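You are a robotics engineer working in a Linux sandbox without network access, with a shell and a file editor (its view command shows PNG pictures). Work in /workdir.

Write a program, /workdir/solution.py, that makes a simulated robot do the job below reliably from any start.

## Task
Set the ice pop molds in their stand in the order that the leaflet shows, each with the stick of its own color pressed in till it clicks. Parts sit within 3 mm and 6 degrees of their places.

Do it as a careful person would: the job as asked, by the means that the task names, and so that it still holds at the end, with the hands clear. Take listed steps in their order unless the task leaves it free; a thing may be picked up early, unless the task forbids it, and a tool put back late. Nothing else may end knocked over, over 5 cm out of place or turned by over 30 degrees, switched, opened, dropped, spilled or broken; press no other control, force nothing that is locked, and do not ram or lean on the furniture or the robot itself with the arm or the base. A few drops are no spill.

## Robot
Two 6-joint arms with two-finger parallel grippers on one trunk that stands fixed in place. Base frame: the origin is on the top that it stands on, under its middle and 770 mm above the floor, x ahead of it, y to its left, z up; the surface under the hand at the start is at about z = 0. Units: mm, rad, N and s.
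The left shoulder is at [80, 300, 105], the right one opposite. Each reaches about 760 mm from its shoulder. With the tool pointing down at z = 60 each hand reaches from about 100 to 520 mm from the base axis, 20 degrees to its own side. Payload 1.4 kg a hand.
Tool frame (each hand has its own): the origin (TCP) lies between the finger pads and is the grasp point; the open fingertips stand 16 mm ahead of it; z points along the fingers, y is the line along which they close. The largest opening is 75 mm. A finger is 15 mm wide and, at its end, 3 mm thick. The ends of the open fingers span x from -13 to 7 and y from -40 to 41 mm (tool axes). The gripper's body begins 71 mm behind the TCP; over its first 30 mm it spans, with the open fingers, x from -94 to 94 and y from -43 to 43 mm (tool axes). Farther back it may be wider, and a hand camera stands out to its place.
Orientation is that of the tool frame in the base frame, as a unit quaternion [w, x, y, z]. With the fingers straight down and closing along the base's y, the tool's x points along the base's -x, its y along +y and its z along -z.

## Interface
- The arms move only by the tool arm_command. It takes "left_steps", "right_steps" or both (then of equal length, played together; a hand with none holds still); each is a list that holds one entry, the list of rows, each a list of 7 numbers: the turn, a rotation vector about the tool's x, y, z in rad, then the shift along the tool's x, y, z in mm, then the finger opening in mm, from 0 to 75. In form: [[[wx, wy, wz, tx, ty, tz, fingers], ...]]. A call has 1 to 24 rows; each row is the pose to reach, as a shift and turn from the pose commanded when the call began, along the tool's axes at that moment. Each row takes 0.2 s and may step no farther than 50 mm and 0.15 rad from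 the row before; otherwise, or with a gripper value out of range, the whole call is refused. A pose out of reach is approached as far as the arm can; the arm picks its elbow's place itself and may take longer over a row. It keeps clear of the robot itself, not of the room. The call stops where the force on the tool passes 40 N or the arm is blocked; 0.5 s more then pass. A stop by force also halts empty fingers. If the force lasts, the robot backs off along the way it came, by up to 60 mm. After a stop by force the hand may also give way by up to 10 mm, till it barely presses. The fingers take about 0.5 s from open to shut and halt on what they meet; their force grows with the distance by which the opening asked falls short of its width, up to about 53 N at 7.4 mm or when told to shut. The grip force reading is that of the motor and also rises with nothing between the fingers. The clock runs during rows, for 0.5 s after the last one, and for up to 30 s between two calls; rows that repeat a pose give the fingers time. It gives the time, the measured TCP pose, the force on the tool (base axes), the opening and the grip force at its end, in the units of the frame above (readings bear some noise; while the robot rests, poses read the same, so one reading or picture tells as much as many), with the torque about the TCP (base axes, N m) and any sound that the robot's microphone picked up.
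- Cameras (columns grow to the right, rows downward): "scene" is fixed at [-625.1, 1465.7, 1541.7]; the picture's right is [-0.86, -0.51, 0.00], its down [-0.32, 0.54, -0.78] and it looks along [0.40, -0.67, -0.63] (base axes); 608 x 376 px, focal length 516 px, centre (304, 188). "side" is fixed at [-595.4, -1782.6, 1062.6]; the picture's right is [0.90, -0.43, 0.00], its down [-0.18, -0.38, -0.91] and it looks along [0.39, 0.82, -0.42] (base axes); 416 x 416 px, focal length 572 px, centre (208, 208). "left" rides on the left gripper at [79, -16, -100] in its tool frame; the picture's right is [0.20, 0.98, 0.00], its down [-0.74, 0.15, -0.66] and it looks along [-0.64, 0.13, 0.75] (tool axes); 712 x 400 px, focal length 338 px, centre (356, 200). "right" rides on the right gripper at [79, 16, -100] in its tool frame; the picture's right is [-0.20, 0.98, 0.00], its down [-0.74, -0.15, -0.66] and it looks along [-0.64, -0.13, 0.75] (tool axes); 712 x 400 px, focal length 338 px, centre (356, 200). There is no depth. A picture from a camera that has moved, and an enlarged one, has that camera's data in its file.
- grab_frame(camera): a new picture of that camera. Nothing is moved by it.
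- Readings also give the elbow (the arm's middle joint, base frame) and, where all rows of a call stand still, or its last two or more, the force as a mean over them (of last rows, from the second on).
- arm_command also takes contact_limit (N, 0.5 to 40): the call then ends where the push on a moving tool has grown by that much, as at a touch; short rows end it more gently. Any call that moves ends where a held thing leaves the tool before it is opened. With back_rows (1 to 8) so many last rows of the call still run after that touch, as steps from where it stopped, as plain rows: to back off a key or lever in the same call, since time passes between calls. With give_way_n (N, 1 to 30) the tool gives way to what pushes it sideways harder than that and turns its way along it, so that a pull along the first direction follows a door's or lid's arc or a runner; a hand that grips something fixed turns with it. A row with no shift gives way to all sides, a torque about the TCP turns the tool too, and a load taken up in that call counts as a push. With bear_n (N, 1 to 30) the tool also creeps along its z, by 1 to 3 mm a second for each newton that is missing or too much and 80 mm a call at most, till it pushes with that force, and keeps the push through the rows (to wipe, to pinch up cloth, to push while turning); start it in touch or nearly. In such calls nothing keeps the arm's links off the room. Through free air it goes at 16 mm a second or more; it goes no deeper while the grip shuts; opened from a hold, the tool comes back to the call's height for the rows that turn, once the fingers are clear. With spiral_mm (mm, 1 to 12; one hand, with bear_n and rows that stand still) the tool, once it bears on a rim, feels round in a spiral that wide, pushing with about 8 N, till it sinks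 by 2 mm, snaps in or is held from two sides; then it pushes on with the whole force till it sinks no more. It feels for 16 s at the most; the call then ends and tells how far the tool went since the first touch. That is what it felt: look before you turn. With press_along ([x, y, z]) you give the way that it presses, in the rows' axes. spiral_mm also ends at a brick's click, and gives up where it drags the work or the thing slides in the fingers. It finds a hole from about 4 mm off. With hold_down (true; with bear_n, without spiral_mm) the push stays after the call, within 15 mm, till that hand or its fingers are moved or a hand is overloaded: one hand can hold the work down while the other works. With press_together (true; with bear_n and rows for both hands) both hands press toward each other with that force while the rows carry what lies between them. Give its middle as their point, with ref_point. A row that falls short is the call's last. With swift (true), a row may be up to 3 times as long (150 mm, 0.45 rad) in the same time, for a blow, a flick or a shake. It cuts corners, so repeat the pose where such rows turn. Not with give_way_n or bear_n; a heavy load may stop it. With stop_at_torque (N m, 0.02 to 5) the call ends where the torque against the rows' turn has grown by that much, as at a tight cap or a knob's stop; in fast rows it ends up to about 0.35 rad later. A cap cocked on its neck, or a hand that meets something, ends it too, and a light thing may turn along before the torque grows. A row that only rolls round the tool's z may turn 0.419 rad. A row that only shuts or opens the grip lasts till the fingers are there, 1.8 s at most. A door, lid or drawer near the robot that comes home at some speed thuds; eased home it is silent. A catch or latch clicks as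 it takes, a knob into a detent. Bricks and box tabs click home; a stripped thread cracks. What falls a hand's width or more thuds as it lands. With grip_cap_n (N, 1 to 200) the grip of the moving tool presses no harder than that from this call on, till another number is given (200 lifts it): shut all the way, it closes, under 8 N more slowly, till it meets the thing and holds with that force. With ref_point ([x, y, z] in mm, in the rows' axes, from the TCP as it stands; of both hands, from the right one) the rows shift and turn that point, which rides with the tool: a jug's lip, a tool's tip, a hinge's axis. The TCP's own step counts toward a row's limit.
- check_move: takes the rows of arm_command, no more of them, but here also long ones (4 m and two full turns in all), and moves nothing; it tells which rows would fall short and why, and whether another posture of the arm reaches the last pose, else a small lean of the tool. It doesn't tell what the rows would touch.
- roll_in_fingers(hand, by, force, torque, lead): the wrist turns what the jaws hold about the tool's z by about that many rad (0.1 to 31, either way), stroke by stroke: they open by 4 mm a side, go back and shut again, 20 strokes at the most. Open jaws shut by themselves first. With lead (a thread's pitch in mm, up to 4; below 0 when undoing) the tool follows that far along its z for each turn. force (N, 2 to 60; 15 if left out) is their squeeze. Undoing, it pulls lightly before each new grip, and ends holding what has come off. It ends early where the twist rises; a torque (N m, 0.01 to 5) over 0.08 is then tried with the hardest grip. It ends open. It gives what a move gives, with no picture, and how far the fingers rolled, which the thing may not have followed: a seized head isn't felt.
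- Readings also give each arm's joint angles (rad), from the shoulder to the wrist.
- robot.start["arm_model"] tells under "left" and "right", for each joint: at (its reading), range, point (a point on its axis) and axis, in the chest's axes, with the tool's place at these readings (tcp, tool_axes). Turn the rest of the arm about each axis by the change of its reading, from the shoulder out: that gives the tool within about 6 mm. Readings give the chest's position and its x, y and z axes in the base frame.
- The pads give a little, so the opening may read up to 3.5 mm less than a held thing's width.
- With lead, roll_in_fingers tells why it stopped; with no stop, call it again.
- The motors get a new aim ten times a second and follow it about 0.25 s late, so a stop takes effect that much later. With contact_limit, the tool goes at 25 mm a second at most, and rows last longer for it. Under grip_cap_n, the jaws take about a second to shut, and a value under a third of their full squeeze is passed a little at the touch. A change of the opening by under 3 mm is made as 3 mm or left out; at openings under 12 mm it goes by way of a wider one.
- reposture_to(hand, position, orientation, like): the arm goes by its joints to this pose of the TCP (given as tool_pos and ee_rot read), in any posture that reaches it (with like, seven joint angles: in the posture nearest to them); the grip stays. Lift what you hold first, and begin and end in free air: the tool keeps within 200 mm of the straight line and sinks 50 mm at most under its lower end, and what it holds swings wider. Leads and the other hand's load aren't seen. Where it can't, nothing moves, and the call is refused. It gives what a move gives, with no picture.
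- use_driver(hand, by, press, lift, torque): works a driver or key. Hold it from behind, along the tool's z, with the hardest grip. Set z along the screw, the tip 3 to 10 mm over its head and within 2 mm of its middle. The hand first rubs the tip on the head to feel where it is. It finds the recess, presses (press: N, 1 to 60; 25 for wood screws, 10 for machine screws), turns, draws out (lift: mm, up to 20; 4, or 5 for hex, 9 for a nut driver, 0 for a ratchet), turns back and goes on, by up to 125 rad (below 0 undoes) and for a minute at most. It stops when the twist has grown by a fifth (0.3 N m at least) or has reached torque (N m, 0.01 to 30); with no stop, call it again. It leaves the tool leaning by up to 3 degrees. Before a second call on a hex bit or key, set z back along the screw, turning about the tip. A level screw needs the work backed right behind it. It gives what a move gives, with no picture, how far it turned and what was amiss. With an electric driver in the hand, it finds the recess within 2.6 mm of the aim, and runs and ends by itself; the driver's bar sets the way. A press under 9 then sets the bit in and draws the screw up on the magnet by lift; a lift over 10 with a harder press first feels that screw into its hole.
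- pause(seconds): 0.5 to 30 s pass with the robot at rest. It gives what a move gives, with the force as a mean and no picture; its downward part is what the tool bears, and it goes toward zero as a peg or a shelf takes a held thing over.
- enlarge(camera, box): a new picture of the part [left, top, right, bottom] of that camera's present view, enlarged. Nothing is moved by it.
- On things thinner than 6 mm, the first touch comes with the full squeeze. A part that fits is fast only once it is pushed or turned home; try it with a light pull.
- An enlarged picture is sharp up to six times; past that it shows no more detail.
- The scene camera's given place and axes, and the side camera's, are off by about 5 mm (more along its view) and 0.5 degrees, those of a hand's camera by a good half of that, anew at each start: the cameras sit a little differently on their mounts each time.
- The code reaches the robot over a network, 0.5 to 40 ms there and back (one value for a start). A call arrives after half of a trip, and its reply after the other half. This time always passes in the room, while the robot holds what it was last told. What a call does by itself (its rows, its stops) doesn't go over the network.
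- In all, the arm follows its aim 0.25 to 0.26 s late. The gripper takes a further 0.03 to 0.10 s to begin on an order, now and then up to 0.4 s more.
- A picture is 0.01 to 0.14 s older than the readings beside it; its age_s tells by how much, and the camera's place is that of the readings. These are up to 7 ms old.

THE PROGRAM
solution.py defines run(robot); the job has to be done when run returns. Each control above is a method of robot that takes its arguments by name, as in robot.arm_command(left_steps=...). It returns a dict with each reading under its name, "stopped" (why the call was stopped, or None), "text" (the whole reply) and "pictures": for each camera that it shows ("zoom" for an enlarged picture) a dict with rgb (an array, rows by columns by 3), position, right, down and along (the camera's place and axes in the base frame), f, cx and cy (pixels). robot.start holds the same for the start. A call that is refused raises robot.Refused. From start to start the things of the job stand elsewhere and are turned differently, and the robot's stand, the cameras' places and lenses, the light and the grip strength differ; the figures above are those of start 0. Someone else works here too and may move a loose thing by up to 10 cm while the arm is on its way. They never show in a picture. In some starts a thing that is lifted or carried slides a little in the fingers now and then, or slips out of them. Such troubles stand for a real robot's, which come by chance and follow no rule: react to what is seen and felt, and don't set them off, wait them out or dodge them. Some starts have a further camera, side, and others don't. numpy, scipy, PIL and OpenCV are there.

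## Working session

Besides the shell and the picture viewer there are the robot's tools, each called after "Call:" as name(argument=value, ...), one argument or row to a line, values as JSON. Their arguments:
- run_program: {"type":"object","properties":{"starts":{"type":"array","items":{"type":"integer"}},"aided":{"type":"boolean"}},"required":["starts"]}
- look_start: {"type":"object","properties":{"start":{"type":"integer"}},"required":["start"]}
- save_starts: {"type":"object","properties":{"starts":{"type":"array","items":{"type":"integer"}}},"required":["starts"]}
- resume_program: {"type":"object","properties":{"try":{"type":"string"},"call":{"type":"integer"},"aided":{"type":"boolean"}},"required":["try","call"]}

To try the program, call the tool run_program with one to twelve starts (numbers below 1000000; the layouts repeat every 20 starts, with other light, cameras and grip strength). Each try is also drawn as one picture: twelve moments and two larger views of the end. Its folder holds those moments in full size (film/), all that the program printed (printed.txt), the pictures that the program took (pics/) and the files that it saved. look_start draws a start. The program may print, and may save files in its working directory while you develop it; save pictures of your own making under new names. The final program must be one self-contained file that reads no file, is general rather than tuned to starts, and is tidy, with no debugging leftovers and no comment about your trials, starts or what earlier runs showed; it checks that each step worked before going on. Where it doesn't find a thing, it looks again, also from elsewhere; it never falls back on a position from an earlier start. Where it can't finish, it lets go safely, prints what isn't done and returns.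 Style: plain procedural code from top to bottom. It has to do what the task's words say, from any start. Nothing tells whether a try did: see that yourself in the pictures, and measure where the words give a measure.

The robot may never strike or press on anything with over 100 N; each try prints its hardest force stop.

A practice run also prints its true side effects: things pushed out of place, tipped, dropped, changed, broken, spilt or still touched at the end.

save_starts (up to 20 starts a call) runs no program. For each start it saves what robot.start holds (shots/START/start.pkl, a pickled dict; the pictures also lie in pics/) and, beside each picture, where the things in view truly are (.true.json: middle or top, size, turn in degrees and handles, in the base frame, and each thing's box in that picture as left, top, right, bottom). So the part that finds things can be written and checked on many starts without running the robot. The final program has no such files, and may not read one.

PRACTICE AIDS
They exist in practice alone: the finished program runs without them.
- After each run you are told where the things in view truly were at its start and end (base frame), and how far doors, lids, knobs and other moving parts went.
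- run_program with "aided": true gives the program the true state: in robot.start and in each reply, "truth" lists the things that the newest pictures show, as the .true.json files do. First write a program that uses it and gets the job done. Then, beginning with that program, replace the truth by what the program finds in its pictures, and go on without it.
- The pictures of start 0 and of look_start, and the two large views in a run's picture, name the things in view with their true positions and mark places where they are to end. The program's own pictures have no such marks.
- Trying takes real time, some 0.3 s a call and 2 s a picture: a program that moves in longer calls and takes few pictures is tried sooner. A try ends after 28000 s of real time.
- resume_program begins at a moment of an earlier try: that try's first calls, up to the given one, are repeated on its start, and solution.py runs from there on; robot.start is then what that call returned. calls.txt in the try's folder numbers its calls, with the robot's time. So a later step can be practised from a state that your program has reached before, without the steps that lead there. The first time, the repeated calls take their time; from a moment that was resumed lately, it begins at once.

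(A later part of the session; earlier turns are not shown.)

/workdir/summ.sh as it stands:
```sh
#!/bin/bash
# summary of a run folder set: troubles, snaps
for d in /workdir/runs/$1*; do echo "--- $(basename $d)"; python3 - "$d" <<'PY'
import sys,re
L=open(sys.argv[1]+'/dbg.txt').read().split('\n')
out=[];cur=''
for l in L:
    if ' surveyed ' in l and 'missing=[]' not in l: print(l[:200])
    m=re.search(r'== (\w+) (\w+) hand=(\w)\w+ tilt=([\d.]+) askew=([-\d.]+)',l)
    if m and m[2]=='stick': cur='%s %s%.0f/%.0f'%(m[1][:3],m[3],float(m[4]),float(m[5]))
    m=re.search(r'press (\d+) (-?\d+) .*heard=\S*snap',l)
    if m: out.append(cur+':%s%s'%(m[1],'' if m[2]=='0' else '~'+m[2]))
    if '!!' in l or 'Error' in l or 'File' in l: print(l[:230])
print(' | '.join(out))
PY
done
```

Call:
run_program(
  starts=[10,11,12],
  aided=true,
)

```text
start 10: the program ran to its end; ended at 306 s after 266 calls; force stops 0; side effects: none; picture: runs/032_start10/film.png
truly, at the start (base frame, mm): red ice pop mold middle [315.0, 230.0, 53.0], turned -90.0 degrees; orange ice pop mold middle [237.0, 380.0, 53.0], turned -90.0 degrees; yellow ice pop mold middle [393.0, 305.0, 53.0], turned -90.0 degrees; green ice pop mold middle [237.0, 230.0, 53.0], turned -90.0 degrees; teal ice pop mold middle [315.0, 380.0, 53.0], turned -90.0 degrees; blue ice pop mold middle [393.0, 230.0, 53.0], turned -90.0 degrees; purple ice pop mold middle [237.0, 305.0, 53.0], turned -90.0 degrees; pink ice pop mold middle [393.0, 380.0, 53.0], turned -90.0 degrees; red ice pop stick middle [237.0, -360.0, 66.0], turned -90.0 degrees; orange ice pop stick middle [392.0, -285.0, 66.0], turned -90.0 degrees; yellow ice pop stick middle [316.0, -210.0, 66.0], turned -90.0 degrees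; green ice pop stick middle [392.0, -360.0, 66.0], turned -90.0 degrees; teal ice pop stick middle [236.0, -210.0, 66.0], turned -90.0 degrees; blue ice pop stick middle [316.0, -360.0, 66.0], turned -90.0 degrees; purple ice pop stick middle [392.0, -210.0, 66.0], turned -90.0 degrees; pink ice pop stick middle [237.0, -285.0, 66.0], turned -90.0 degrees
truly, at the end (base frame, mm): red ice pop mold middle [354.0, 108.0, 61.0], turned -90.0 degrees; orange ice pop mold middle [228.0, -55.0, 53.0], turned -106.0 degrees; yellow ice pop mold middle [355.0, -23.0, 61.0], turned -91.0 degrees; green ice pop mold middle [354.0, -89.0, 61.0], turned -90.0 degrees; teal ice pop mold middle [226.0, 187.0, 21.0], turned -44.0 degrees; blue ice pop mold middle [294.0, 44.0, 61.0], turned -90.0 degrees; purple ice pop mold middle [294.0, -23.0, 61.0], turned -90.0 degrees; pink ice pop mold middle [295.0, -90.0, 61.0], turned -90.0 degrees; red ice pop stick middle [237.0, -360.0, 66.0], turned -90.0 degrees; orange ice pop stick middle [392.0, -285.0, 66.0], turned -90.0 degrees; yellow ice pop stick middle [316.0, -210.0, 66.0], turned -90.0 degrees; green ice pop stick middle [392.0, -360.0, 66.0], turned -90.0 degrees; teal ice pop stick middle [236.0, -210.0, 66.0], turned -90.0 degrees; blue ice pop stick middle [316.0, -360.0, 66.0], turned -90.0 degrees; purple ice pop stick middle [392.0, -210.0, 66.0], turned -90.0 degrees; pink ice pop stick middle [237.0, -285.0, 66.0], turned -90.0 degrees
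, name)
    ~~~~~~^^^^^^^^^^^
  File "solution.py", line 595, in forget
    job.last_seen[name] = job.things.pop(name)[:3, 3]
                          ~~~~~~~~~~~~~~^^^^^^
KeyError: ('teal', 'mold')

start 11: the program ran to its end; ended at 560 s after 455 calls; force stops 0; side effects: none; picture: runs/032_start11/film.png
truly, at the start (base frame, mm): red ice pop mold middle [315.0, 230.0, 53.0], turned -90.0 degrees; orange ice pop mold middle [237.0, 380.0, 53.0], turned -90.0 degrees; yellow ice pop mold middle [393.0, 305.0, 53.0], turned -90.0 degrees; green ice pop mold middle [237.0, 230.0, 53.0], turned -90.0 degrees; teal ice pop mold middle [315.0, 380.0, 53.0], turned -90.0 degrees; blue ice pop mold middle [393.0, 230.0, 53.0], turned -90.0 degrees; purple ice pop mold middle [237.0, 305.0, 53.0], turned -90.0 degrees; pink ice pop mold middle [393.0, 380.0, 53.0], turned -90.0 degrees; red ice pop stick middle [237.0, -360.0, 66.0], turned -90.0 degrees; orange ice pop stick middle [392.0, -285.0, 66.0], turned -90.0 degrees; yellow ice pop stick middle [316.0, -210.0, 66.0], turned -90.0 degrees; green ice pop stick middle [392.0, -360.0, 66.0], turned -90.0 degrees; teal ice pop stick middle [236.0, -210.0, 66.0], turned -90.0 degrees; blue ice pop stick middle [316.0, -360.0, 66.0], turned -90.0 degrees; purple ice pop stick middle [392.0, -210.0, 66.0], turned -90.0 degrees; pink ice pop stick middle [237.0, -285.0, 66.0], turned -90.0 degrees
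truly, at the end (base frame, mm): red ice pop mold middle [355.0, 109.0, 61.0], turned -90.0 degrees; orange ice pop mold middle [355.0, 43.0, 61.0], turned -89.0 degrees; yellow ice pop mold middle [355.0, -23.0, 61.0], turned -90.0 degrees; green ice pop mold middle [355.0, -89.0, 61.0], turned -91.0 degrees; teal ice pop mold middle [295.0, 108.0, 61.0], turned -90.0 degrees; blue ice pop mold middle [295.0, 42.0, 61.0], turned -90.0 degrees; purple ice pop mold middle [296.0, -24.0, 61.0], turned -90.0 degrees; pink ice pop mold middle [295.0, -89.0, 61.0], turned -90.0 degrees; red ice pop stick middle [355.0, 110.0, 96.0], turned -91.0 degrees; orange ice pop stick middle [355.0, 42.0, 96.0], turned -88.0 degrees; yellow ice pop stick middle [355.0, -23.0, 96.0], turned -89.0 degrees; green ice pop stick middle [355.0, -89.0, 97.0], turned -90.0 degrees; teal ice pop stick middle [295.0, 108.0, 96.0], turned -90.0 degrees; blue ice pop stick middle [295.0, 43.0, 96.0], turned -91.0 degrees; purple ice pop stick middle [296.0, -23.0, 97.0], turned -90.0 degrees; pink ice pop stick middle [154.0, -133.0, 20.0], turned -119.0 degrees
not done: [('pink', 'stick')]

start 12: the program ran to its end; ended at 488 s after 1509 calls; force stops 0; side effects: none; picture: runs/032_start12/film.png
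truly, at the start (base frame, mm): red ice pop mold middle [315.0, 230.0, 53.0], turned -90.0 degrees; orange ice pop mold middle [237.0, 380.0, 53.0], turned -90.0 degrees; yellow ice pop mold middle [393.0, 305.0, 53.0], turned -90.0 degrees; green ice pop mold middle [237.0, 230.0, 53.0], turned -90.0 degrees; teal ice pop mold middle [315.0, 380.0, 53.0], turned -90.0 degrees; blue ice pop mold middle [393.0, 230.0, 53.0], turned -90.0 degrees; purple ice pop mold middle [237.0, 305.0, 53.0], turned -90.0 degrees; pink ice pop mold middle [393.0, 380.0, 53.0], turned -90.0 degrees; red ice pop stick middle [237.0, -360.0, 66.0], turned -90.0 degrees; orange ice pop stick middle [394.0, -286.0, 66.0], turned -91.0 degrees; yellow ice pop stick middle [316.0, -210.0, 66.0], turned -90.0 degrees; green ice pop stick middle [392.0, -360.0, 66.0], turned -90.0 degrees; teal ice pop stick middle [236.0, -210.0, 66.0], turned -90.0 degrees; blue ice pop stick middle [316.0, -360.0, 66.0], turned -90.0 degrees; purple ice pop stick middle [392.0, -210.0, 66.0], turned -90.0 degrees; pink ice pop stick middle [237.0, -285.0, 66.0], turned -90.0 degrees
truly, at the end (base frame, mm): red ice pop mold middle [260.0, 219.0, 21.0], turned -4.0 degrees; orange ice pop mold middle [354.0, 43.0, 61.0], turned -90.0 degrees; yellow ice pop mold middle [355.0, -23.0, 61.0], turned -90.0 degrees; green ice pop mold middle [355.0, -89.0, 61.0], turned -90.0 degrees; teal ice pop mold middle [315.0, 380.0, 53.0], turned -90.0 degrees; blue ice pop mold middle [297.0, 205.0, 43.0], turned 72.0 degrees; purple ice pop mold middle [294.0, -23.0, 61.0], turned -90.0 degrees; pink ice pop mold middle [307.0, 221.0, 21.0], turned 164.0 degrees; red ice pop stick middle [237.0, -360.0,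 66.0], turned -90.0 degrees; orange ice pop stick middle [394.0, -285.0, 66.0], turned -90.0 degrees; yellow ice pop stick middle [316.0, -210.0, 66.0], turned -90.0 degrees; green ice pop stick middle [392.0, -360.0, 66.0], turned -90.0 degrees; teal ice pop stick middle [236.0, -210.0, 66.0], turned -90.0 degrees; blue ice pop stick middle [316.0, -360.0, 66.0], turned -90.0 degrees; purple ice pop stick middle [392.0, -210.0, 66.0], turned -90.0 degrees; pink ice pop stick middle [237.0, -285.0, 66.0], turned -90.0 degrees
, name)
    ~~~~~~^^^^^^^^^^^
  File "solution.py", line 595, in forget
    job.last_seen[name] = job.things.pop(name)[:3, 3]
                          ~~~~~~~~~~~~~~^^^^^^
KeyError: ('blue', 'mold')
```

```bash
cd /workdir; ./summ.sh 032
```

```text
--- 032_start10
59 t78 !! DROP yellow mold k=3 n=16 at=[374.6, 253.6, 207.0] truth=([393.0, 304.0, 53.0], -90.0, 0, [9.0, 97.0])
60 t79 !! seat_part (('yellow', 'mold'),): it slipped out of the fingers stop=None truth=([393.0, 304.0, 53.0], -90.0, 0, [9.0, 97.0])
78 t98 !! seat_part (('yellow', 'mold'),): it slipped out of the fingers stop=stopped in row 4 (left hand): the held thing left the tool; the comman truth=([391.0, 303.0, 53.0], -91.0, 0, [9.0, 97.0])
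126 t159 !! DROP orange mold k=15 n=16 at=[305.3, 57.4, 203.7] truth=([228.0, -55.0, 53.0], -106.0, 180, [9.0, 97.0])
127 t160 !! seat_part (('orange', 'mold'),): it slipped out of the fingers stop=None truth=([228.0, -55.0, 53.0], -106.0, 180, [9.0, 97.0])
146 t184 !! seat_part (('orange', 'mold'),): no grip suits it stop=None truth=([228.0, -55.0, 53.0], -106.0, 180, [9.0, 97.0])
236 t292 !! DROP teal mold k=9 n=14 at=[258.9, 161.3, 202.8] truth=([226.0, 187.0, 21.0], -44.0, 86, [4.0, 39.0])
237 t293 !! seat_part (('teal', 'mold'),): it slipped out of the fingers stop=None truth=([226.0, 187.0, 21.0], -44.0, 86, [4.0, 39.0])
  File "solution.py", line 1685, in attempted
  File "solution.py", line 1645, in seat_part
  File "solution.py", line 1467, in pick
  File "solution.py", line 1454, in check_part
  File "solution.py", line 770, in update_parts
  File "solution.py", line 595, in forget
KeyError: ('teal', 'mold')

--- 032_start11
61 t80 !! DROP yellow mold k=1 n=16 at=[391.4, 305.8, 211.3] truth=([394.0, 305.0, 53.0], -90.0, 0, [9.0, 97.0])
62 t81 !! seat_part (('yellow', 'mold'),): it slipped out of the fingers stop=None truth=([394.0, 305.0, 53.0], -90.0, 0, [9.0, 97.0])
433 t531 !! DROP pink stick k=10 n=11 at=[245.6, -100.8, 222.0] truth=([154.0, -133.0, 20.0], -119.0, 107, [-11.0, 51.0])
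434 t532 !! seat_part (('pink', 'stick'),): it slipped out of the fingers stop=None truth=([154.0, -133.0, 20.0], -119.0, 107, [-11.0, 51.0])
452 t551 !! seat_part (('pink', 'stick'),): no grip suits it stop=None truth=([154.0, -133.0, 20.0], -119.0, 107, [-11.0, 51.0])
453 t554 !! seat_part (('pink', 'stick'),): no grip suits it stop=None truth=([154.0, -133.0, 20.0], -119.0, 107, [-11.0, 51.0])
red r35/15:22 | ora r32/0:22~1 | yel r25/0:16 | tea r32/15:22 | blu r25/15:28
--- 032_start12
102 t124 !! DROP red mold k=6 n=9 at=[310.0, 110.6, 210.2] truth=([312.0, 148.0, 139.0], -89.0, 0, [95.0, 183.0])
103 t125 !! seat_part (('red', 'mold'),): it slipped out of the fingers stop=None truth=([312.0, 148.0, 139.0], -89.0, 0, [95.0, 183.0])
171 t196 !! seat_part (('red', 'mold'),): no grip suits it stop=None truth=([262.0, 220.0, 21.0], -4.0, 86, [4.0, 39.0])
188 t219 !! DROP pink mold k=11 n=21 at=[301.2, 111.3, 210.3] truth=([307.0, 221.0, 21.0], 164.0, 86, [4.0, 39.0])
189 t220 !! seat_part (('pink', 'mold'),): it slipped out of the fingers stop=None truth=([307.0, 221.0, 21.0], 164.0, 86, [4.0, 39.0])
1447 t247 !! seat_part (('pink', 'mold'),): no grip suits it stop=None truth=([307.0, 221.0, 21.0], 164.0, 86, [4.0, 39.0])
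1451 t416 !! seat_part (('purple', 'mold'),): something is not where it was stop=None truth=([237.0, 305.0, 53.0], -90.0, 0, [9.0, 97.0])
1494 t468 !! DROP blue mold k=6 n=12 at=[301.6, 114.1, 211.7] truth=([297.0, 205.0, 43.0], 72.0, 84, [21.0, 64.0])
1495 t469 !! seat_part (('blue', 'mold'),): it slipped out of the fingers stop=None truth=([297.0, 205.0, 43.0], 72.0, 84, [21.0, 64.0])
  File "solution.py", line 1685, in attempted
  File "solution.py", line 1645, in seat_part
  File "solution.py", line 1467, in pick
  File "solution.py", line 1454, in check_part
  File "solution.py", line 770, in update_parts
  File "solution.py", line 595, in forget
KeyError: ('blue', 'mold')
```

```bash
cd /workdir && ls && wc -l src/*.py && cat mk.sh mkdrop.sh devhead.py devtail.py summ.sh
```

```text
build.sh
calib.py
calib2.py
calib3.py
calls.py
colstat.py
core.py
dbg.py
dbgsp.py
devhead.py
devtail.py
drop.py
e1.py
ed.py
exp1.py
exp_head.py
fing.py
fing2.py
fit_006_start1.pkl
fit_006_start6.pkl
fit_all.pkl
freeze.py
gen_poses.py
h1.pkl
harvest.py
jl.py
job8.pkl
job_start4.pkl
job_start6.pkl
kin.py
lib_motion.py
mk.sh
mkdrop.sh
mont.py
pics
post1.py
post2.py
post3.py
post4.py
post5.py
post6.py
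post7.py
post8.py
r24.pkl
rep.py
runs
shots
solution.py
src
src_v1
src_v2
src_v3
start0
summ.sh
t1.py
t10.py
t11.py
t12.py
t13.py
t14.py
t15.py
t16.py
t17.py
t18.py
t19.py
t2.py
t20.py
t21.py
t22.py
t23.py
t24.py
t25.py
t26.py
t27.py
t28.py
t29.py
t3.py
t4.py
t5.py
v
vis0.py
  133 src/1_base.py
  134 src/2_arm.py
  285 src/3_see.py
  326 src/4_map.py
  226 src/5_move.py
  173 src/6_survey.py
  467 src/7_handle.py
 1744 total
#!/bin/bash
cd /workdir; ./build.sh; cat core.py devhead.py devtail.py > solution.py; python3 -c "import solution"
#!/bin/bash
cd /workdir; ./mk.sh; python3 -c "
open('solution.py','a').write(open('drop.py').read() % dict(p=$1,kinds='$2',seed=${3:-0}))"; python3 -c "import solution"


# ================================================================ DEV
import pickle as _pickle, traceback as _tb, sys as _sys
np.set_printoptions(precision=1, suppress=True, linewidth=200)
class Rec:
    def __init__(s, robot):
        s._r = robot; s.start = robot.start; s.Refused = robot.Refused; s.log = []
    def __getattr__(s, name):
        f = getattr(s._r, name)
        def call(**kw):
            try:
                r = f(**kw)
            except s.Refused as e:
                s.log.append((name, kw, ('refused', str(e)))); raise
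            c = dict(r)
            if 'pictures' in c:
                c['pictures'] = {k: {a: b for a, b in p.items() if a != 'rgb'} for k, p in c['pictures'].items()}
            s.log.append((name, kw, c))
            return r
        return call
    def save(s):
        _pickle.dump((s.start, s.log), open('log.pkl', 'wb'))
def yaw(T): return (np.degrees(np.arctan2(T[1,0],T[0,0]))+90)%180-90
def fmt(T): return '%s r%s' % (T[:3,3], turn_vector(T[:3,:3])/DEG)
def tru(reply, name):
    t = reply.get('truth') or []
    if isinstance(t, dict): t = t.get('things', [])
    for x in t:
        if x['name'] == '%s ice pop %s' % name: return (x['centre'], x['yaw'], x['tilt'], x['foot_top_z'])
def terr(job, name, arm=None):
    t = tru(job.robot.log[-1][2], name) if not isinstance(job.robot.log[-1][2], tuple) else None
    if t is None or (arm is None and name not in job.things): return None
    T = job.things[name] if arm is None else tool_now(job, arm) @ arm.held.pose
    e = carried(T, (0, 0, -LENGTH[name[1]] / 2)) - t[0]
    if np.linalg.norm(e) > 8 or t[2] > 10: return '%s TRUE %s' % (e, t)
    return np.r_[e, (yaw(T) - t[1] - 90 + 90) % 180 - 90]
_OUT = []
def DBG(job, arm, tag, view=None, **kw):
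    def f(v):
        if isinstance(v, (float, np.floating)): return '%.2f' % v
        if isinstance(v, tuple) and len(v) == 2 and isinstance(v[0], float): return '%.2f/%d' % v
        return str(v)
    line = '%d t%.0f %s %s' % (len(job.robot.log), job.reply['time'], tag, ' '.join('%s=%s' % (k, f(v)) for k, v in kw.items()))
    _OUT.append(line)
    if _HOOK: _HOOK(job, arm, tag, view, line)
_HOOK = None
def run(robot):
    robot = Rec(robot)
    try:
        work(new_job(robot))
    except Exception:
        _OUT.append(_tb.format_exc()[-700:]); print(_OUT[-1][-200:])
    robot.save(); open('dbg.txt', 'w').write('\n'.join(_OUT) + '\n')
#!/bin/bash
# summary of a run folder set: troubles, snaps
for d in /workdir/runs/$1*; do echo "--- $(basename $d)"; python3 - "$d" <<'PY'
import sys,re
L=open(sys.argv[1]+'/dbg.txt').read().split('\n')
out=[];cur=''
for l in L:
    if ' surveyed ' in l and 'missing=[]' not in l: print(l[:200])
    m=re.search(r'== (\w+) (\w+) hand=(\w)\w+ tilt=([\d.]+) askew=([-\d.]+)',l)
    if m and m[2]=='stick': cur='%s %s%.0f/%.0f'%(m[1][:3],m[3],float(m[4]),float(m[5]))
    m=re.search(r'press (\d+) (-?\d+) .*heard=\S*snap',l)
    if m: out.append(cur+':%s%s'%(m[1],'' if m[2]=='0' else '~'+m[2]))
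    if '!!' in l or 'Error' in l or 'File' in l: print(l[:230])
print(' | '.join(out))
PY
done
```

```bash
cd /workdir && cat src/1_base.py src/2_*.py
```

```text
"""Set ice pop molds in their stand as the leaflet shows and click each one's stick in.

The hand cameras fit outline models to what they see. One Kalman filter holds the
things' poses together with each arm's reading errors, so moves are made in true
coordinates. Poses are 4 x 4 matrices; lengths are in mm.
"""
from itertools import product
from types import SimpleNamespace

import cv2
import numpy as np
from scipy.spatial import ConvexHull
from scipy.spatial.transform import Rotation

HANDS = {"left": 1, "right": -1}
JOINTS = [0, 1, 3, 4, 5, 6]
DEG = np.pi / 180
UP = np.array([0.0, 0.0, 1.0])

# Hue, half width of the hue band and least saturation of each colour.
COLOURS = {
    "red": (0, 7, 0.35), "orange": (23, 10, 0.64), "yellow": (48, 11, 0.4),
    "green": (108, 28, 0.2), "teal": (176, 22, 0.22), "blue": (223, 14, 0.4),
    "purple": (277, 26, 0.2), "pink": (332, 20, 0.2),
}

# A part's frame lies in the middle of its top, y along its wide side, z up.
MAT_Z = 9.0
LENGTH = {"mold": 88.0, "stick": 106.0}
STANDING_Z = {"mold": MAT_Z + 88.0, "stick": MAT_Z + 110.0}
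COLLAR = 10.0
TRAY = 45.0
PLATE_Z = MAT_Z + 86.0
HOLES = [np.array([x, y, 0.0]) for x in (30, -30) for y in (99, 33, -33, -99)]


class Trouble(Exception):
    """A step did not work out."""


# ---------------------------------------------------------------- geometry

def turn(vector):
    return cv2.Rodrigues(np.array(vector, float))[0]


def turn_vector(matrix):
    return Rotation.from_matrix(matrix).as_rotvec()


def pose(rotation=np.eye(3), place=(0, 0, 0)):
    result = np.eye(4)
    result[:3, :3], result[:3, 3] = rotation, place
    return result


def shift(x, y, z):
    return pose(place=(x, y, z))


def inverse(frame):
    return pose(frame[:3, :3].T, -frame[:3, :3].T @ frame[:3, 3])


def carried(frame, points):
    return np.asarray(points, float) @ frame[:3, :3].T + frame[:3, 3]


def nudged(frame, change):
    """The frame shifted by change[:3] and turned about its origin by change[3:]."""
    return pose(turn(change[3:]) @ frame[:3, :3], frame[:3, 3] + change[:3])


def gap(start, end):
    """The change that nudges start onto end."""
    return np.r_[end[:3, 3] - start[:3, 3], turn_vector(end[:3, :3] @ start[:3, :3].T)]


def turned_about(frame, pivot, vector):
    rotation = turn(vector)
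    return pose(rotation, pivot - rotation @ pivot) @ frame


def pointing(place, heading, tilt):
    """A tool pose whose fingers lean by tilt from straight down toward heading (degrees)."""
    down = np.diag([-1.0, 1.0, -1.0])
    return pose(turn([0, 0, heading * DEG]) @ turn([0, -tilt * DEG, 0]) @ down, place)


def lean_of(frame):
    return np.arccos(np.clip(frame[2, 2], -1, 1)) / DEG


def ring(depth, width, radius, z):
    """Corners of a rounded rectangle, counterclockwise."""
    angles = np.concatenate([np.linspace(k, k + 1, 5) for k in range(4)]) * np.pi / 2
    signs = np.repeat([(1, 1), (-1, 1), (-1, -1), (1, -1)], 5, axis=0)
    flat = signs * [depth / 2 - radius, width / 2 - radius]
    flat = flat + radius * np.c_[np.cos(angles), np.sin(angles)]
    return np.c_[flat, np.full(20, z)]


def solid(*rings):
    return np.vstack([ring(*sizes) for sizes in rings])


# Each part is a list of convex solids.
SHAPES = {
    "mold": [
        solid((27.6, 47, 8, 0), (29, 49, 8.8, -1.5), (29, 49, 8.8, -COLLAR)),
        solid((24, 42.6, 7.7, -COLLAR), (17.7, 34.7, 4.6, -88)),
    ],
    "stick": [
        solid((8.8, 17.6, 4, 0), (12.2, 22, 4.4, -3), (12.2, 22, 4.4, -25), (11, 17, 3, -41)),
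        solid((32, 52, 8.4, -36.7), (33, 53, 8.9, -38), (33, 53, 8.9, -41), (22, 42, 6, -TRAY)),
        solid((4, 11.7, 1, -TRAY), (4, 11.7, 1, -102), (3, 7, 1, -106)),
    ],
}
STAND_BOX = solid((120.6, 288.4, 6.5, 0), (120.6, 288.4, 6.5, MAT_Z - PLATE_Z))


def finger_solids(opening):
    """Both fingers as convex solids in the tool frame."""
    sections = [
        [(back, 0, z), (front, 0, z), (outer, thick, z), (back, 2, z)]
        for z, back, front, outer, thick in (
            (14.4, -5.3, 6.7, 6.7, 2.6), (-12.7, -26, 7, 7, 7.2),
            (-50.1, -48.8, 9, 2.4, 27), (-69, -60, 7.3, 7.3, 30.5))
    ]
    pieces = [np.vstack(sections[:2]), np.vstack(sections[1:])]
    return [(piece + [0, opening / 2, 0]) * [1, side, 1] for side in (1, -1) for piece in pieces]


# ---------------------------------------------------------------- the arms and their errors

# Per arm: joint offsets, joint sag per N m, shift and turn of its foot, and of its camera.
ARM_SPREAD = np.r_[
    np.array([0.7, 0.7, 0.8, 2.5, 2.0, 2.5, 0.01, 0.07, 0.15, 0.2, 0.2, 0.01]) * DEG,
    15, 7, 8, 0.5 * DEG, DEG, 0.5 * DEG, 0.3, 0.3, 0.3, [0.35 * DEG] * 3]
ARM_SAG = np.array([0, 0.04, 0, 0.3, 0.25, 0]) * DEG
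LINK_KG = np.array([1.3, 1.0, 0.4, 0.4, 0.7])
PLAY = np.r_[[0.6] * 3, [0.22 * DEG] * 3]
# Room kept at both ends of each joint's range; an arm at full stretch is read poorly.
JOINT_MARGIN = np.array([[0.05, 0.05, 0.55, 0.05, 0.05, 0.05], [-0.05] * 6]).T


def picture_pose(picture):
    axes = np.array([picture["right"], picture["down"], picture["along"]]).T
    return pose(Rotation.from_matrix(axes).as_matrix(), picture["position"])


def read_pose(reply, hand):
    rotation = Rotation.from_quat(np.roll(reply[hand + "_ee_rot"], -1))
    return pose(rotation.as_matrix(), reply[hand + "_tool_pos"])


def new_arm(start, hand, first_index):
    model = start["arm_model"][hand]
    chest = pose(np.array(start["chest axes"]).T, start["chest position"])
    axes = np.array(model["axis"])[JOINTS] @ chest[:3, :3].T
    tool_axes = Rotation.from_matrix(np.array(model["tool_axes"]).T).as_matrix()
    stated_mount = inverse(read_pose(start, hand)) @ picture_pose(start["pictures"][hand])
    return SimpleNamespace(
        hand=hand, side=HANDS[hand], rest=np.array(model["at"])[JOINTS],
        limits=np.array(model["range"])[JOINTS] + JOINT_MARGIN,
        axes=axes / np.linalg.norm(axes, axis=1)[:, None],
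        points=carried(chest, np.array(model["point"])[JOINTS]),
        tool=chest @ pose(tool_axes, model["tcp"]),
        stated_mount=stated_mount, mount=stated_mount,
        errors=np.r_[np.zeros(6), ARM_SAG, np.zeros(12)],
        index=np.arange(first_index, first_index + 24),
        opening=75.0, held=None, aim=None, parked=False, knows_stand=False)


def chain(arm, angles):
    """The tool pose at these joint angles, with each joint's axis and a point on it."""
    rotation, place, axes, points = np.eye(3), np.zeros(3), [], []
    for axis, point, angle in zip(arm.axes, arm.points, angles - arm.rest):
        axes.append(rotation @ axis)
        points.append(rotation @ point + place)
        rotation = rotation @ turn(axis * angle)
        place = points[-1] - rotation @ point
    return pose(rotation, place) @ arm.tool, np.array(axes), np.array(points)


def gravity_torques(tool, axes, points):
    middles = np.array([(points[1] + points[2]) / 2, (points[2] + points[3]) / 2,
                        points[4], points[5], carried(tool, (-40, 0, -100))])
    beyond = np.triu(np.ones((6, 5)), -1) * LINK_KG
    levers = beyond @ middles - beyond.sum(1)[:, None] * points
    return (axes * np.cross(levers, -9.81e-3 * UP)).sum(1)


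def true_tool(arm, angles, errors):
    torques = gravity_torques(*chain(arm, angles))
    tool = chain(arm, angles + errors[:6] + errors[6:12] * torques)[0]
    return shift(*errors[12:15]) @ turned_about(tool, arm.points[0], errors[15:18])


def true_mount(arm, errors):
    return pose(turn(errors[21:]), errors[18:21]) @ arm.mount


def camera_slopes(arm, angles):
    """How the camera's pose changes with each of the arm's errors."""
    tool, axes, points = chain(arm, angles)
    place = (tool @ arm.mount)[:3, 3]
    joints = np.c_[np.cross(axes, place - points), axes].T
    foot = np.eye(6)
    foot[:3, 3:] = np.cross(np.eye(3), place - points[0]).T
    sag = joints * gravity_torques(tool, axes, points)
    mount = np.kron(np.eye(2), tool[:3, :3])
    mount[:3, 3:] = np.cross(tool[:3, :3].T, place - tool[:3, 3]).T
    return np.c_[joints, sag, foot, mount]


def solve_joints(arm, goal, errors=None):
    """Joint readings that give this pose as read or, with errors, in truth; None if none do."""
    angles = arm.rest.copy()
    offset = goal[:3, 3] - arm.points[0]
    angles[0] = np.arctan2(offset[1], offset[0]) * arm.axes[0, 2]
    wanted = goal
    for _ in range(1 if errors is None else 3):
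        for _ in range(25):
            tool, axes, points = chain(arm, angles)
            miss = gap(tool, wanted) * [1, 1, 1, 200, 200, 200]
            if np.abs(miss).max() < 0.02:
                break
            slopes = np.c_[np.cross(axes, tool[:3, 3] - points), 200 * axes].T
            step = np.linalg.solve(slopes.T @ slopes + np.eye(6), slopes.T @ miss)
            angles += step * min(1, 0.4 / np.abs(step).max())
        else:
            return None
        if errors is not None:
            wanted = tool @ inverse(true_tool(arm, angles, errors)) @ goal
    return angles


def reach(arm, goal, room=0.0):
    """Joint readings for a true pose, or None where that leaves a joint too little room."""
    angles = solve_joints(arm, goal, arm.errors)
    if angles is None:
        return None
    inside = np.minimum(angles - arm.limits[:, 0], arm.limits[:, 1] - angles)
    return angles if inside.min() > room else None


def lean_to_reach(arm, goal, pivot, most=40):
    """The goal leaned away from the shoulder about pivot, no more than it takes to reach it."""
    outward = (goal[:3, 3] - arm.points[0]) * [1, 1, 0]
    axis = np.cross(outward, UP) / np.linalg.norm(outward)
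    for lean in np.arange(0, most + 0.1, 1.5):
        leaned = turned_about(goal, pivot, axis * lean * DEG)
        if reach(arm, leaned) is not None:
            return leaned
    return None


def joint_readings(job, arm, as_read=None):
    angles = solve_joints(arm, read_pose(job.reply, arm.hand) if as_read is None else as_read)
    return np.array(job.reply[arm.hand + "_joint angles"])[JOINTS] if angles is None else angles


def tool_now(job, arm):
    return true_tool(arm, joint_readings(job, arm), arm.errors)
```

```bash
cd /workdir && cat src/3_see.py
```

```text
# ---------------------------------------------------------------- outlines in pictures

def balanced(rgb):
    """The picture with its colour cast taken out, judged by its greyish parts."""
    image = rgb.astype(np.float32)
    pixels = image[::4, ::4].reshape(-1, 3)
    pixels = pixels[(pixels.max(1) > 30) & (pixels.max(1) < 245)]
    gains = np.ones(3, np.float32)
    for limit in (0.25, 0.15, 0.1):
        scaled = pixels * gains
        grey = pixels[np.ptp(scaled, axis=1) < limit * scaled.max(1)]
        if len(grey) > 200:
            gains = np.median(grey.mean(1, keepdims=True) / grey, axis=0)
    return np.minimum(image * gains, 255)


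def new_view(picture, camera, mount, opening):
    """A picture prepared for measuring: colour maps, and a mask of the hand's own fingers."""
    image = balanced(picture["rgb"])
    smooth = cv2.GaussianBlur(image, (0, 0), 0.6)
    hue, saturation, value = cv2.split(cv2.cvtColor(smooth / 255, cv2.COLOR_RGB2HSV))
    lit = np.clip(saturation * value / 0.04 - 1, 0, 1)
    lavender = (np.abs(hue - 300) < 16) & (saturation < 0.35) & (value > 0.55)  # Pink in glare.
    hue[lavender], saturation[lavender] = 320, 1.6 * saturation[lavender]
    maps = {}
    for colour, (middle, width, least) in COLOURS.items():
        in_band = np.clip((width + 2 - np.abs((hue - middle + 180) % 360 - 180)) / 4, 0, 1)
        maps[colour] = in_band * np.clip((saturation - least) / 0.12 + 0.5, 0, 1) * lit
    view = SimpleNamespace(
        image=image, maps=maps, value=value,
        grey=np.log(smooth.min(2) + 20), camera=camera, focal=picture["f"],
        centre=np.array([picture["cx"], picture["cy"]]) - 0.5,
        hidden=np.zeros(hue.shape, np.uint8))
    view.coloured = cv2.dilate((sum(maps.values()) > 0.5).astype(np.uint8), np.ones((5, 5)))
    paint(view.hidden, [hull_of(view, mount, piece) for piece in finger_solids(opening)], 2)
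    view.hidden[330:] = 1
    return view


def depths(camera, points):
    return (points - camera[:3, 3]) @ camera[:3, 2]


def project(view, camera, points):
    local = (points - camera[:3, 3]) @ camera[:3, :3]
    return local[..., :2] / np.maximum(local[..., 2:], 5) * view.focal + view.centre


def ray(view, pixel):
    return view.camera[:3, :3] @ np.r_[(np.array(pixel) - view.centre) / view.focal, 1]


def hull_of(view, camera, points):
    return cv2.convexHull(project(view, camera, points).astype(np.float32))[:, 0]


def paint(mask, hulls, rim=0):
    for hull in hulls:
        corners = np.round(np.clip(hull, -3000, 3000) * 8).astype(np.int32)
        cv2.fillConvexPoly(mask, corners, 1, shift=3)
        if rim:
            cv2.polylines(mask, [corners], True, 1, 2 * rim + 1, shift=3)
    return mask


def sample(image, pixels):
    pixels = pixels.astype(np.float32)
    return cv2.remap(image, pixels[..., 0], pixels[..., 1], cv2.INTER_LINEAR,
                     borderMode=cv2.BORDER_REPLICATE)


def in_sight(mask, pixels):
    """Which pixels lie in the picture and off the mask."""
    limits = np.array(mask.shape[::-1]) - 5
    inside = ((pixels > 4) & (pixels < limits)).all(1)
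    columns, rows = np.round(pixels[inside]).astype(int).T
    inside[inside] = mask[rows, columns] == 0
    return inside


def beyond_hull(hull, pixels):
    """How far pixels lie outside a convex outline (below zero inside)."""
    sides = np.roll(hull, -1, axis=0) - hull
    normals = sides[:, ::-1] * [1, -1] / (np.linalg.norm(sides, axis=1)[:, None] + 1e-9)
    return (pixels @ normals.T - (hull * normals).sum(1)).max(1)


def outline(view, camera, corners, step=4.0):
    """Points along a convex solid's outline, with their pixels and outward normals."""
    flat = project(view, camera, corners)
    first = cv2.convexHull(flat.astype(np.float32), returnPoints=False).ravel()
    second = np.roll(first, -1)
    sides = flat[second] - flat[first]
    lengths = np.linalg.norm(sides, axis=1) + 1e-9
    ends = np.cumsum(lengths)
    along = np.arange(step / 2, min(ends[-1], 5000), step)
    side = np.searchsorted(ends, along)
    share = 1 - (ends[side] - along) / lengths[side]
    near, far = (np.maximum(depths(camera, corners[end[side]]), 5) for end in (first, second))
    weight = (share * near / (share * near + (1 - share) * far))[:, None]
    points = corners[first[side]] * (1 - weight) + corners[second[side]] * weight
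    normals = sides[side][:, ::-1] * [1, -1] / lengths[side, None]
    return points, flat[first[side]] + sides[side] * share[:, None], normals


def silhouette(view, camera, solids, others=()):
    """The outline of several solids together, less what runs inside the other hulls."""
    hulls = [hull_of(view, camera, piece) for piece in solids]
    pieces = []
    for k, piece in enumerate(solids):
        points, pixels, normals = outline(view, camera, piece)
        keep = np.ones(len(points), bool)
        for hull in hulls[:k] + hulls[k + 1:] + list(others):
            keep &= beyond_hull(hull, pixels) > 1.5
        pieces.append((points[keep], pixels[keep], normals[keep]))
    return [np.concatenate(column) for column in zip(*pieces)]


def profiles(image, pixels, normals, span):
    steps = np.arange(-span, span + 0.5)
    return sample(image, pixels[:, None] + steps[:, None] * normals[:, None])


def peak(values, index):
    """Where each row peaks near its index, to a fraction of a step."""
    rows = np.arange(len(values))
    before, at, after = (values[rows, index + k] for k in (-1, 0, 1))
    bend = np.minimum(before - 2 * at + after, -1e-6)
    return index + np.clip(0.5 * (before - after) / bend, -0.7, 0.7)


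def colour_edges(view, colour, pixels, normals, span):
    """How far along each normal the colour ends, and whether it clearly does."""
    member = profiles(view.maps[colour], pixels, normals, span + 4)
    three = (member[:, :-2] + member[:, 1:-1] + member[:, 2:]) / 3
    drop = three[:, 1:-5] - three[:, 5:-1]
    best = np.argmax(drop * (1 - 0.3 * np.linspace(-1, 1, 2 * span + 1) ** 2), axis=1)
    shades = profiles(view.image, pixels, normals, span + 3)
    contrast = np.linalg.norm(shades[:, 2:] - shades[:, :-2], axis=2)
    rows = np.arange(len(pixels))
    sharpest = best + 1 + np.argmax(contrast[rows[:, None], best[:, None] + [1, 2, 3]], axis=1)
    return peak(contrast, sharpest) - span - 2, drop[rows, best] > 0.35


def shade_edges(grey, pixels, normals, span):
    """How far along each normal the picture turns darker, and whether it clearly does."""
    shades = profiles(grey, pixels, normals, span + 2)
    drop = shades[:, :-2] - shades[:, 2:]
    score = np.minimum(drop, 0.3 + 0.2 * drop)[:, 1:-1]
    best = 1 + np.argmax(score * (1 - 0.5 * np.linspace(-1, 1, 2 * span + 1) ** 2), axis=1)
    return peak(drop, best) - span - 1, drop[np.arange(len(pixels)), best] > 0.08


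def edge_slopes(view, camera, points, normals, origin):
    """How far outline points move along their normals as their body is nudged about origin."""
    local = (points - camera[:3, 3]) @ camera[:3, :3]
    slopes = np.c_[normals, -(normals * local[:, :2]).sum(1) / local[:, 2]]
    slopes = slopes * (view.focal / local[:, 2:]) @ camera[:3, :3].T
    return np.c_[slopes, np.cross(points - origin, slopes)]


def edge_weights(offsets, clear, span):
    """Robust weights; a wide search is trusted less."""
    return clear / (1 + (offsets / max(0.8, span / 3)) ** 2) / max(1.5, span / 3) ** 2


def agreeing(view, camera, points, offsets, clear):
    """Which outline points have their edge within a millimetre."""
    return clear & (np.abs(offsets) < np.maximum(1.6, view.focal / depths(camera, points)))


def fit_body(views, start, spread, edges_in, spans):
    """Fit one body's pose to its edges; spread is the covariance of the start's error."""
    change = np.zeros(6)
    for span in spans:
        frame, gain, pull, agreed = nudged(start, change), np.zeros((6, 6)), np.zeros(6), []
        for view in views:
            points, normals, offsets, clear = edges_in(view, frame, span)
            agreed += list(agreeing(view, view.camera, points, offsets, clear))
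            slopes = edge_slopes(view, view.camera, points, normals, frame[:3, 3])
            weighted = slopes.T * edge_weights(offsets, clear, span)
            gain, pull = gain + weighted @ slopes, pull + weighted @ offsets
        change = np.linalg.solve(np.eye(6) + spread @ gain, spread @ (pull + gain @ change))
    return sum(agreed) / max(len(agreed), 20 * len(views)), nudged(start, change)


NO_EDGES = np.zeros((0, 3)), np.zeros((0, 2)), np.zeros(0), np.zeros(0, bool)


def calibrate_mount(arm, picture, opening):
    """Find where the camera truly sits from the outline of the open fingers."""
    view = new_view(picture, arm.mount, arm.mount, opening)
    dark = np.log(cv2.GaussianBlur(view.image.max(2), (0, 0), 0.6) + 60)

    def edges_in(view, frame, span):
        solids = [carried(frame, piece) for piece in finger_solids(opening)]
        points, pixels, normals = silhouette(view, view.camera, solids)
        keep = pixels[:, 1] < 265
        offsets, clear = shade_edges(-dark, pixels[keep], normals[keep], span)
        return points[keep], normals[keep], offsets, clear

    spread = np.diag(np.r_[[3.0] * 3, [0.15 * DEG] * 3] ** 2)
    spans = (24, 20, 16, 12, 9, 6, 4, 3, 3)
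    share, fingers = fit_body([view], np.eye(4), spread, edges_in, spans)
    if share > 0.6:
        arm.mount = inverse(fingers) @ arm.mount
    return share > 0.6


def stand_outline(view, camera, frame):
    """Edge points of the plate and its holes; the normals point off the plate's face."""
    rims = [outline(view, camera, carried(frame, STAND_BOX[:20]), 5.0)]
    if depths(camera, carried(frame, STAND_BOX[:20])).min() < 10:
        corners = carried(frame, STAND_BOX[:20])
        sides = np.roll(corners, -1, axis=0) - corners
        long = np.flatnonzero(np.linalg.norm(sides, axis=1) > 50)
        points = np.vstack([corners[k] + np.linspace(0, 1, 60)[:, None] * sides[k] for k in long])
        ahead = np.repeat(sides[long], 60, axis=0) * 0.001
        keep = depths(camera, points) > 30
        pixels = project(view, camera, points[keep])
        along = project(view, camera, (points + ahead)[keep]) - pixels
        normals = along[:, ::-1] * [-1, 1] / np.linalg.norm(along, axis=1)[:, None]
        rims = [(points[keep], pixels, normals)]
    for hole in HOLES:
        lips = [carried(frame, hole + ring(*sizes))
                for sizes in ((24.2, 43.6, 7.8, -0.9), (26, 45.4, 8.7, 0))]
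        if depths(camera, lips[0]).min() > 30:
            for lip, other in (lips, lips[::-1]):
                points, pixels, normals = outline(view, camera, lip)
                keep = beyond_hull(hull_of(view, camera, other), pixels) < 0
                rims.append((points[keep], pixels[keep], -normals[keep]))
    return [np.concatenate(column) for column in zip(*rims)]


def stand_edges(view, camera, frame, span, hidden):
    points, pixels, normals = stand_outline(view, camera, frame)
    keep = in_sight(hidden | view.coloured, pixels) & (depths(camera, points) < 420)
    if not keep.any():
        return NO_EDGES
    return points[keep], normals[keep], *shade_edges(view.grey, pixels[keep], normals[keep], span)


def behind_stand(job, camera, points):
    """Which points the stand hides, or blurs with their mirror image in its plate."""
    if "stand" not in job.things:
        return np.zeros(len(points), bool)
    to_stand = inverse(job.things["stand"])
    starts = carried(to_stand, points)
    ways = carried(to_stand, camera[:3, 3]) - starts + 1e-9
    low, high = (STAND_BOX.min(0) - starts) / ways, (STAND_BOX.max(0) + 2 * UP - starts) / ways
    enter, leave = np.minimum(low, high).max(1), np.maximum(low, high).min(1)
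    return (enter < leave) & (leave > 0) & (enter < 1)


def shown_solids(name, frame, in_hand=False):
    """A part's solids, without the blade of a stick that stands in something."""
    solids = SHAPES[name[1]]
    if name[1] == "stick" and not in_hand and lean_of(frame) < 30:
        solids = solids[:2]
    return [carried(frame, piece) for piece in solids]


def part_edges(job, view, camera, name, frame, span, hidden, others=(), in_hand=False):
    solids = shown_solids(name, frame, in_hand)
    if depths(camera, np.vstack(solids)).min() < 20:
        return NO_EDGES
    points, pixels, normals = silhouette(view, camera, solids, others)
    keep = in_sight(hidden, pixels)
    if not in_hand:
        keep &= ~behind_stand(job, camera, points)
    if name[1] == "stick":
        keep &= depths(frame, points) < -2.5  # The handle's top glares.
    if not keep.any():
        return NO_EDGES
    points, pixels, normals = points[keep], pixels[keep], normals[keep]
    offsets, clear = colour_edges(view, name[0], pixels, normals, span)
    clear &= in_sight(hidden, pixels + normals * offsets[:, None])
    return points, normals, offsets, clear


def part_hulls(view, camera, name, frame, in_hand=False):
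    return [hull_of(view, camera, piece) for piece in shown_solids(name, frame, in_hand)
            if depths(camera, piece).min() > 10]
```

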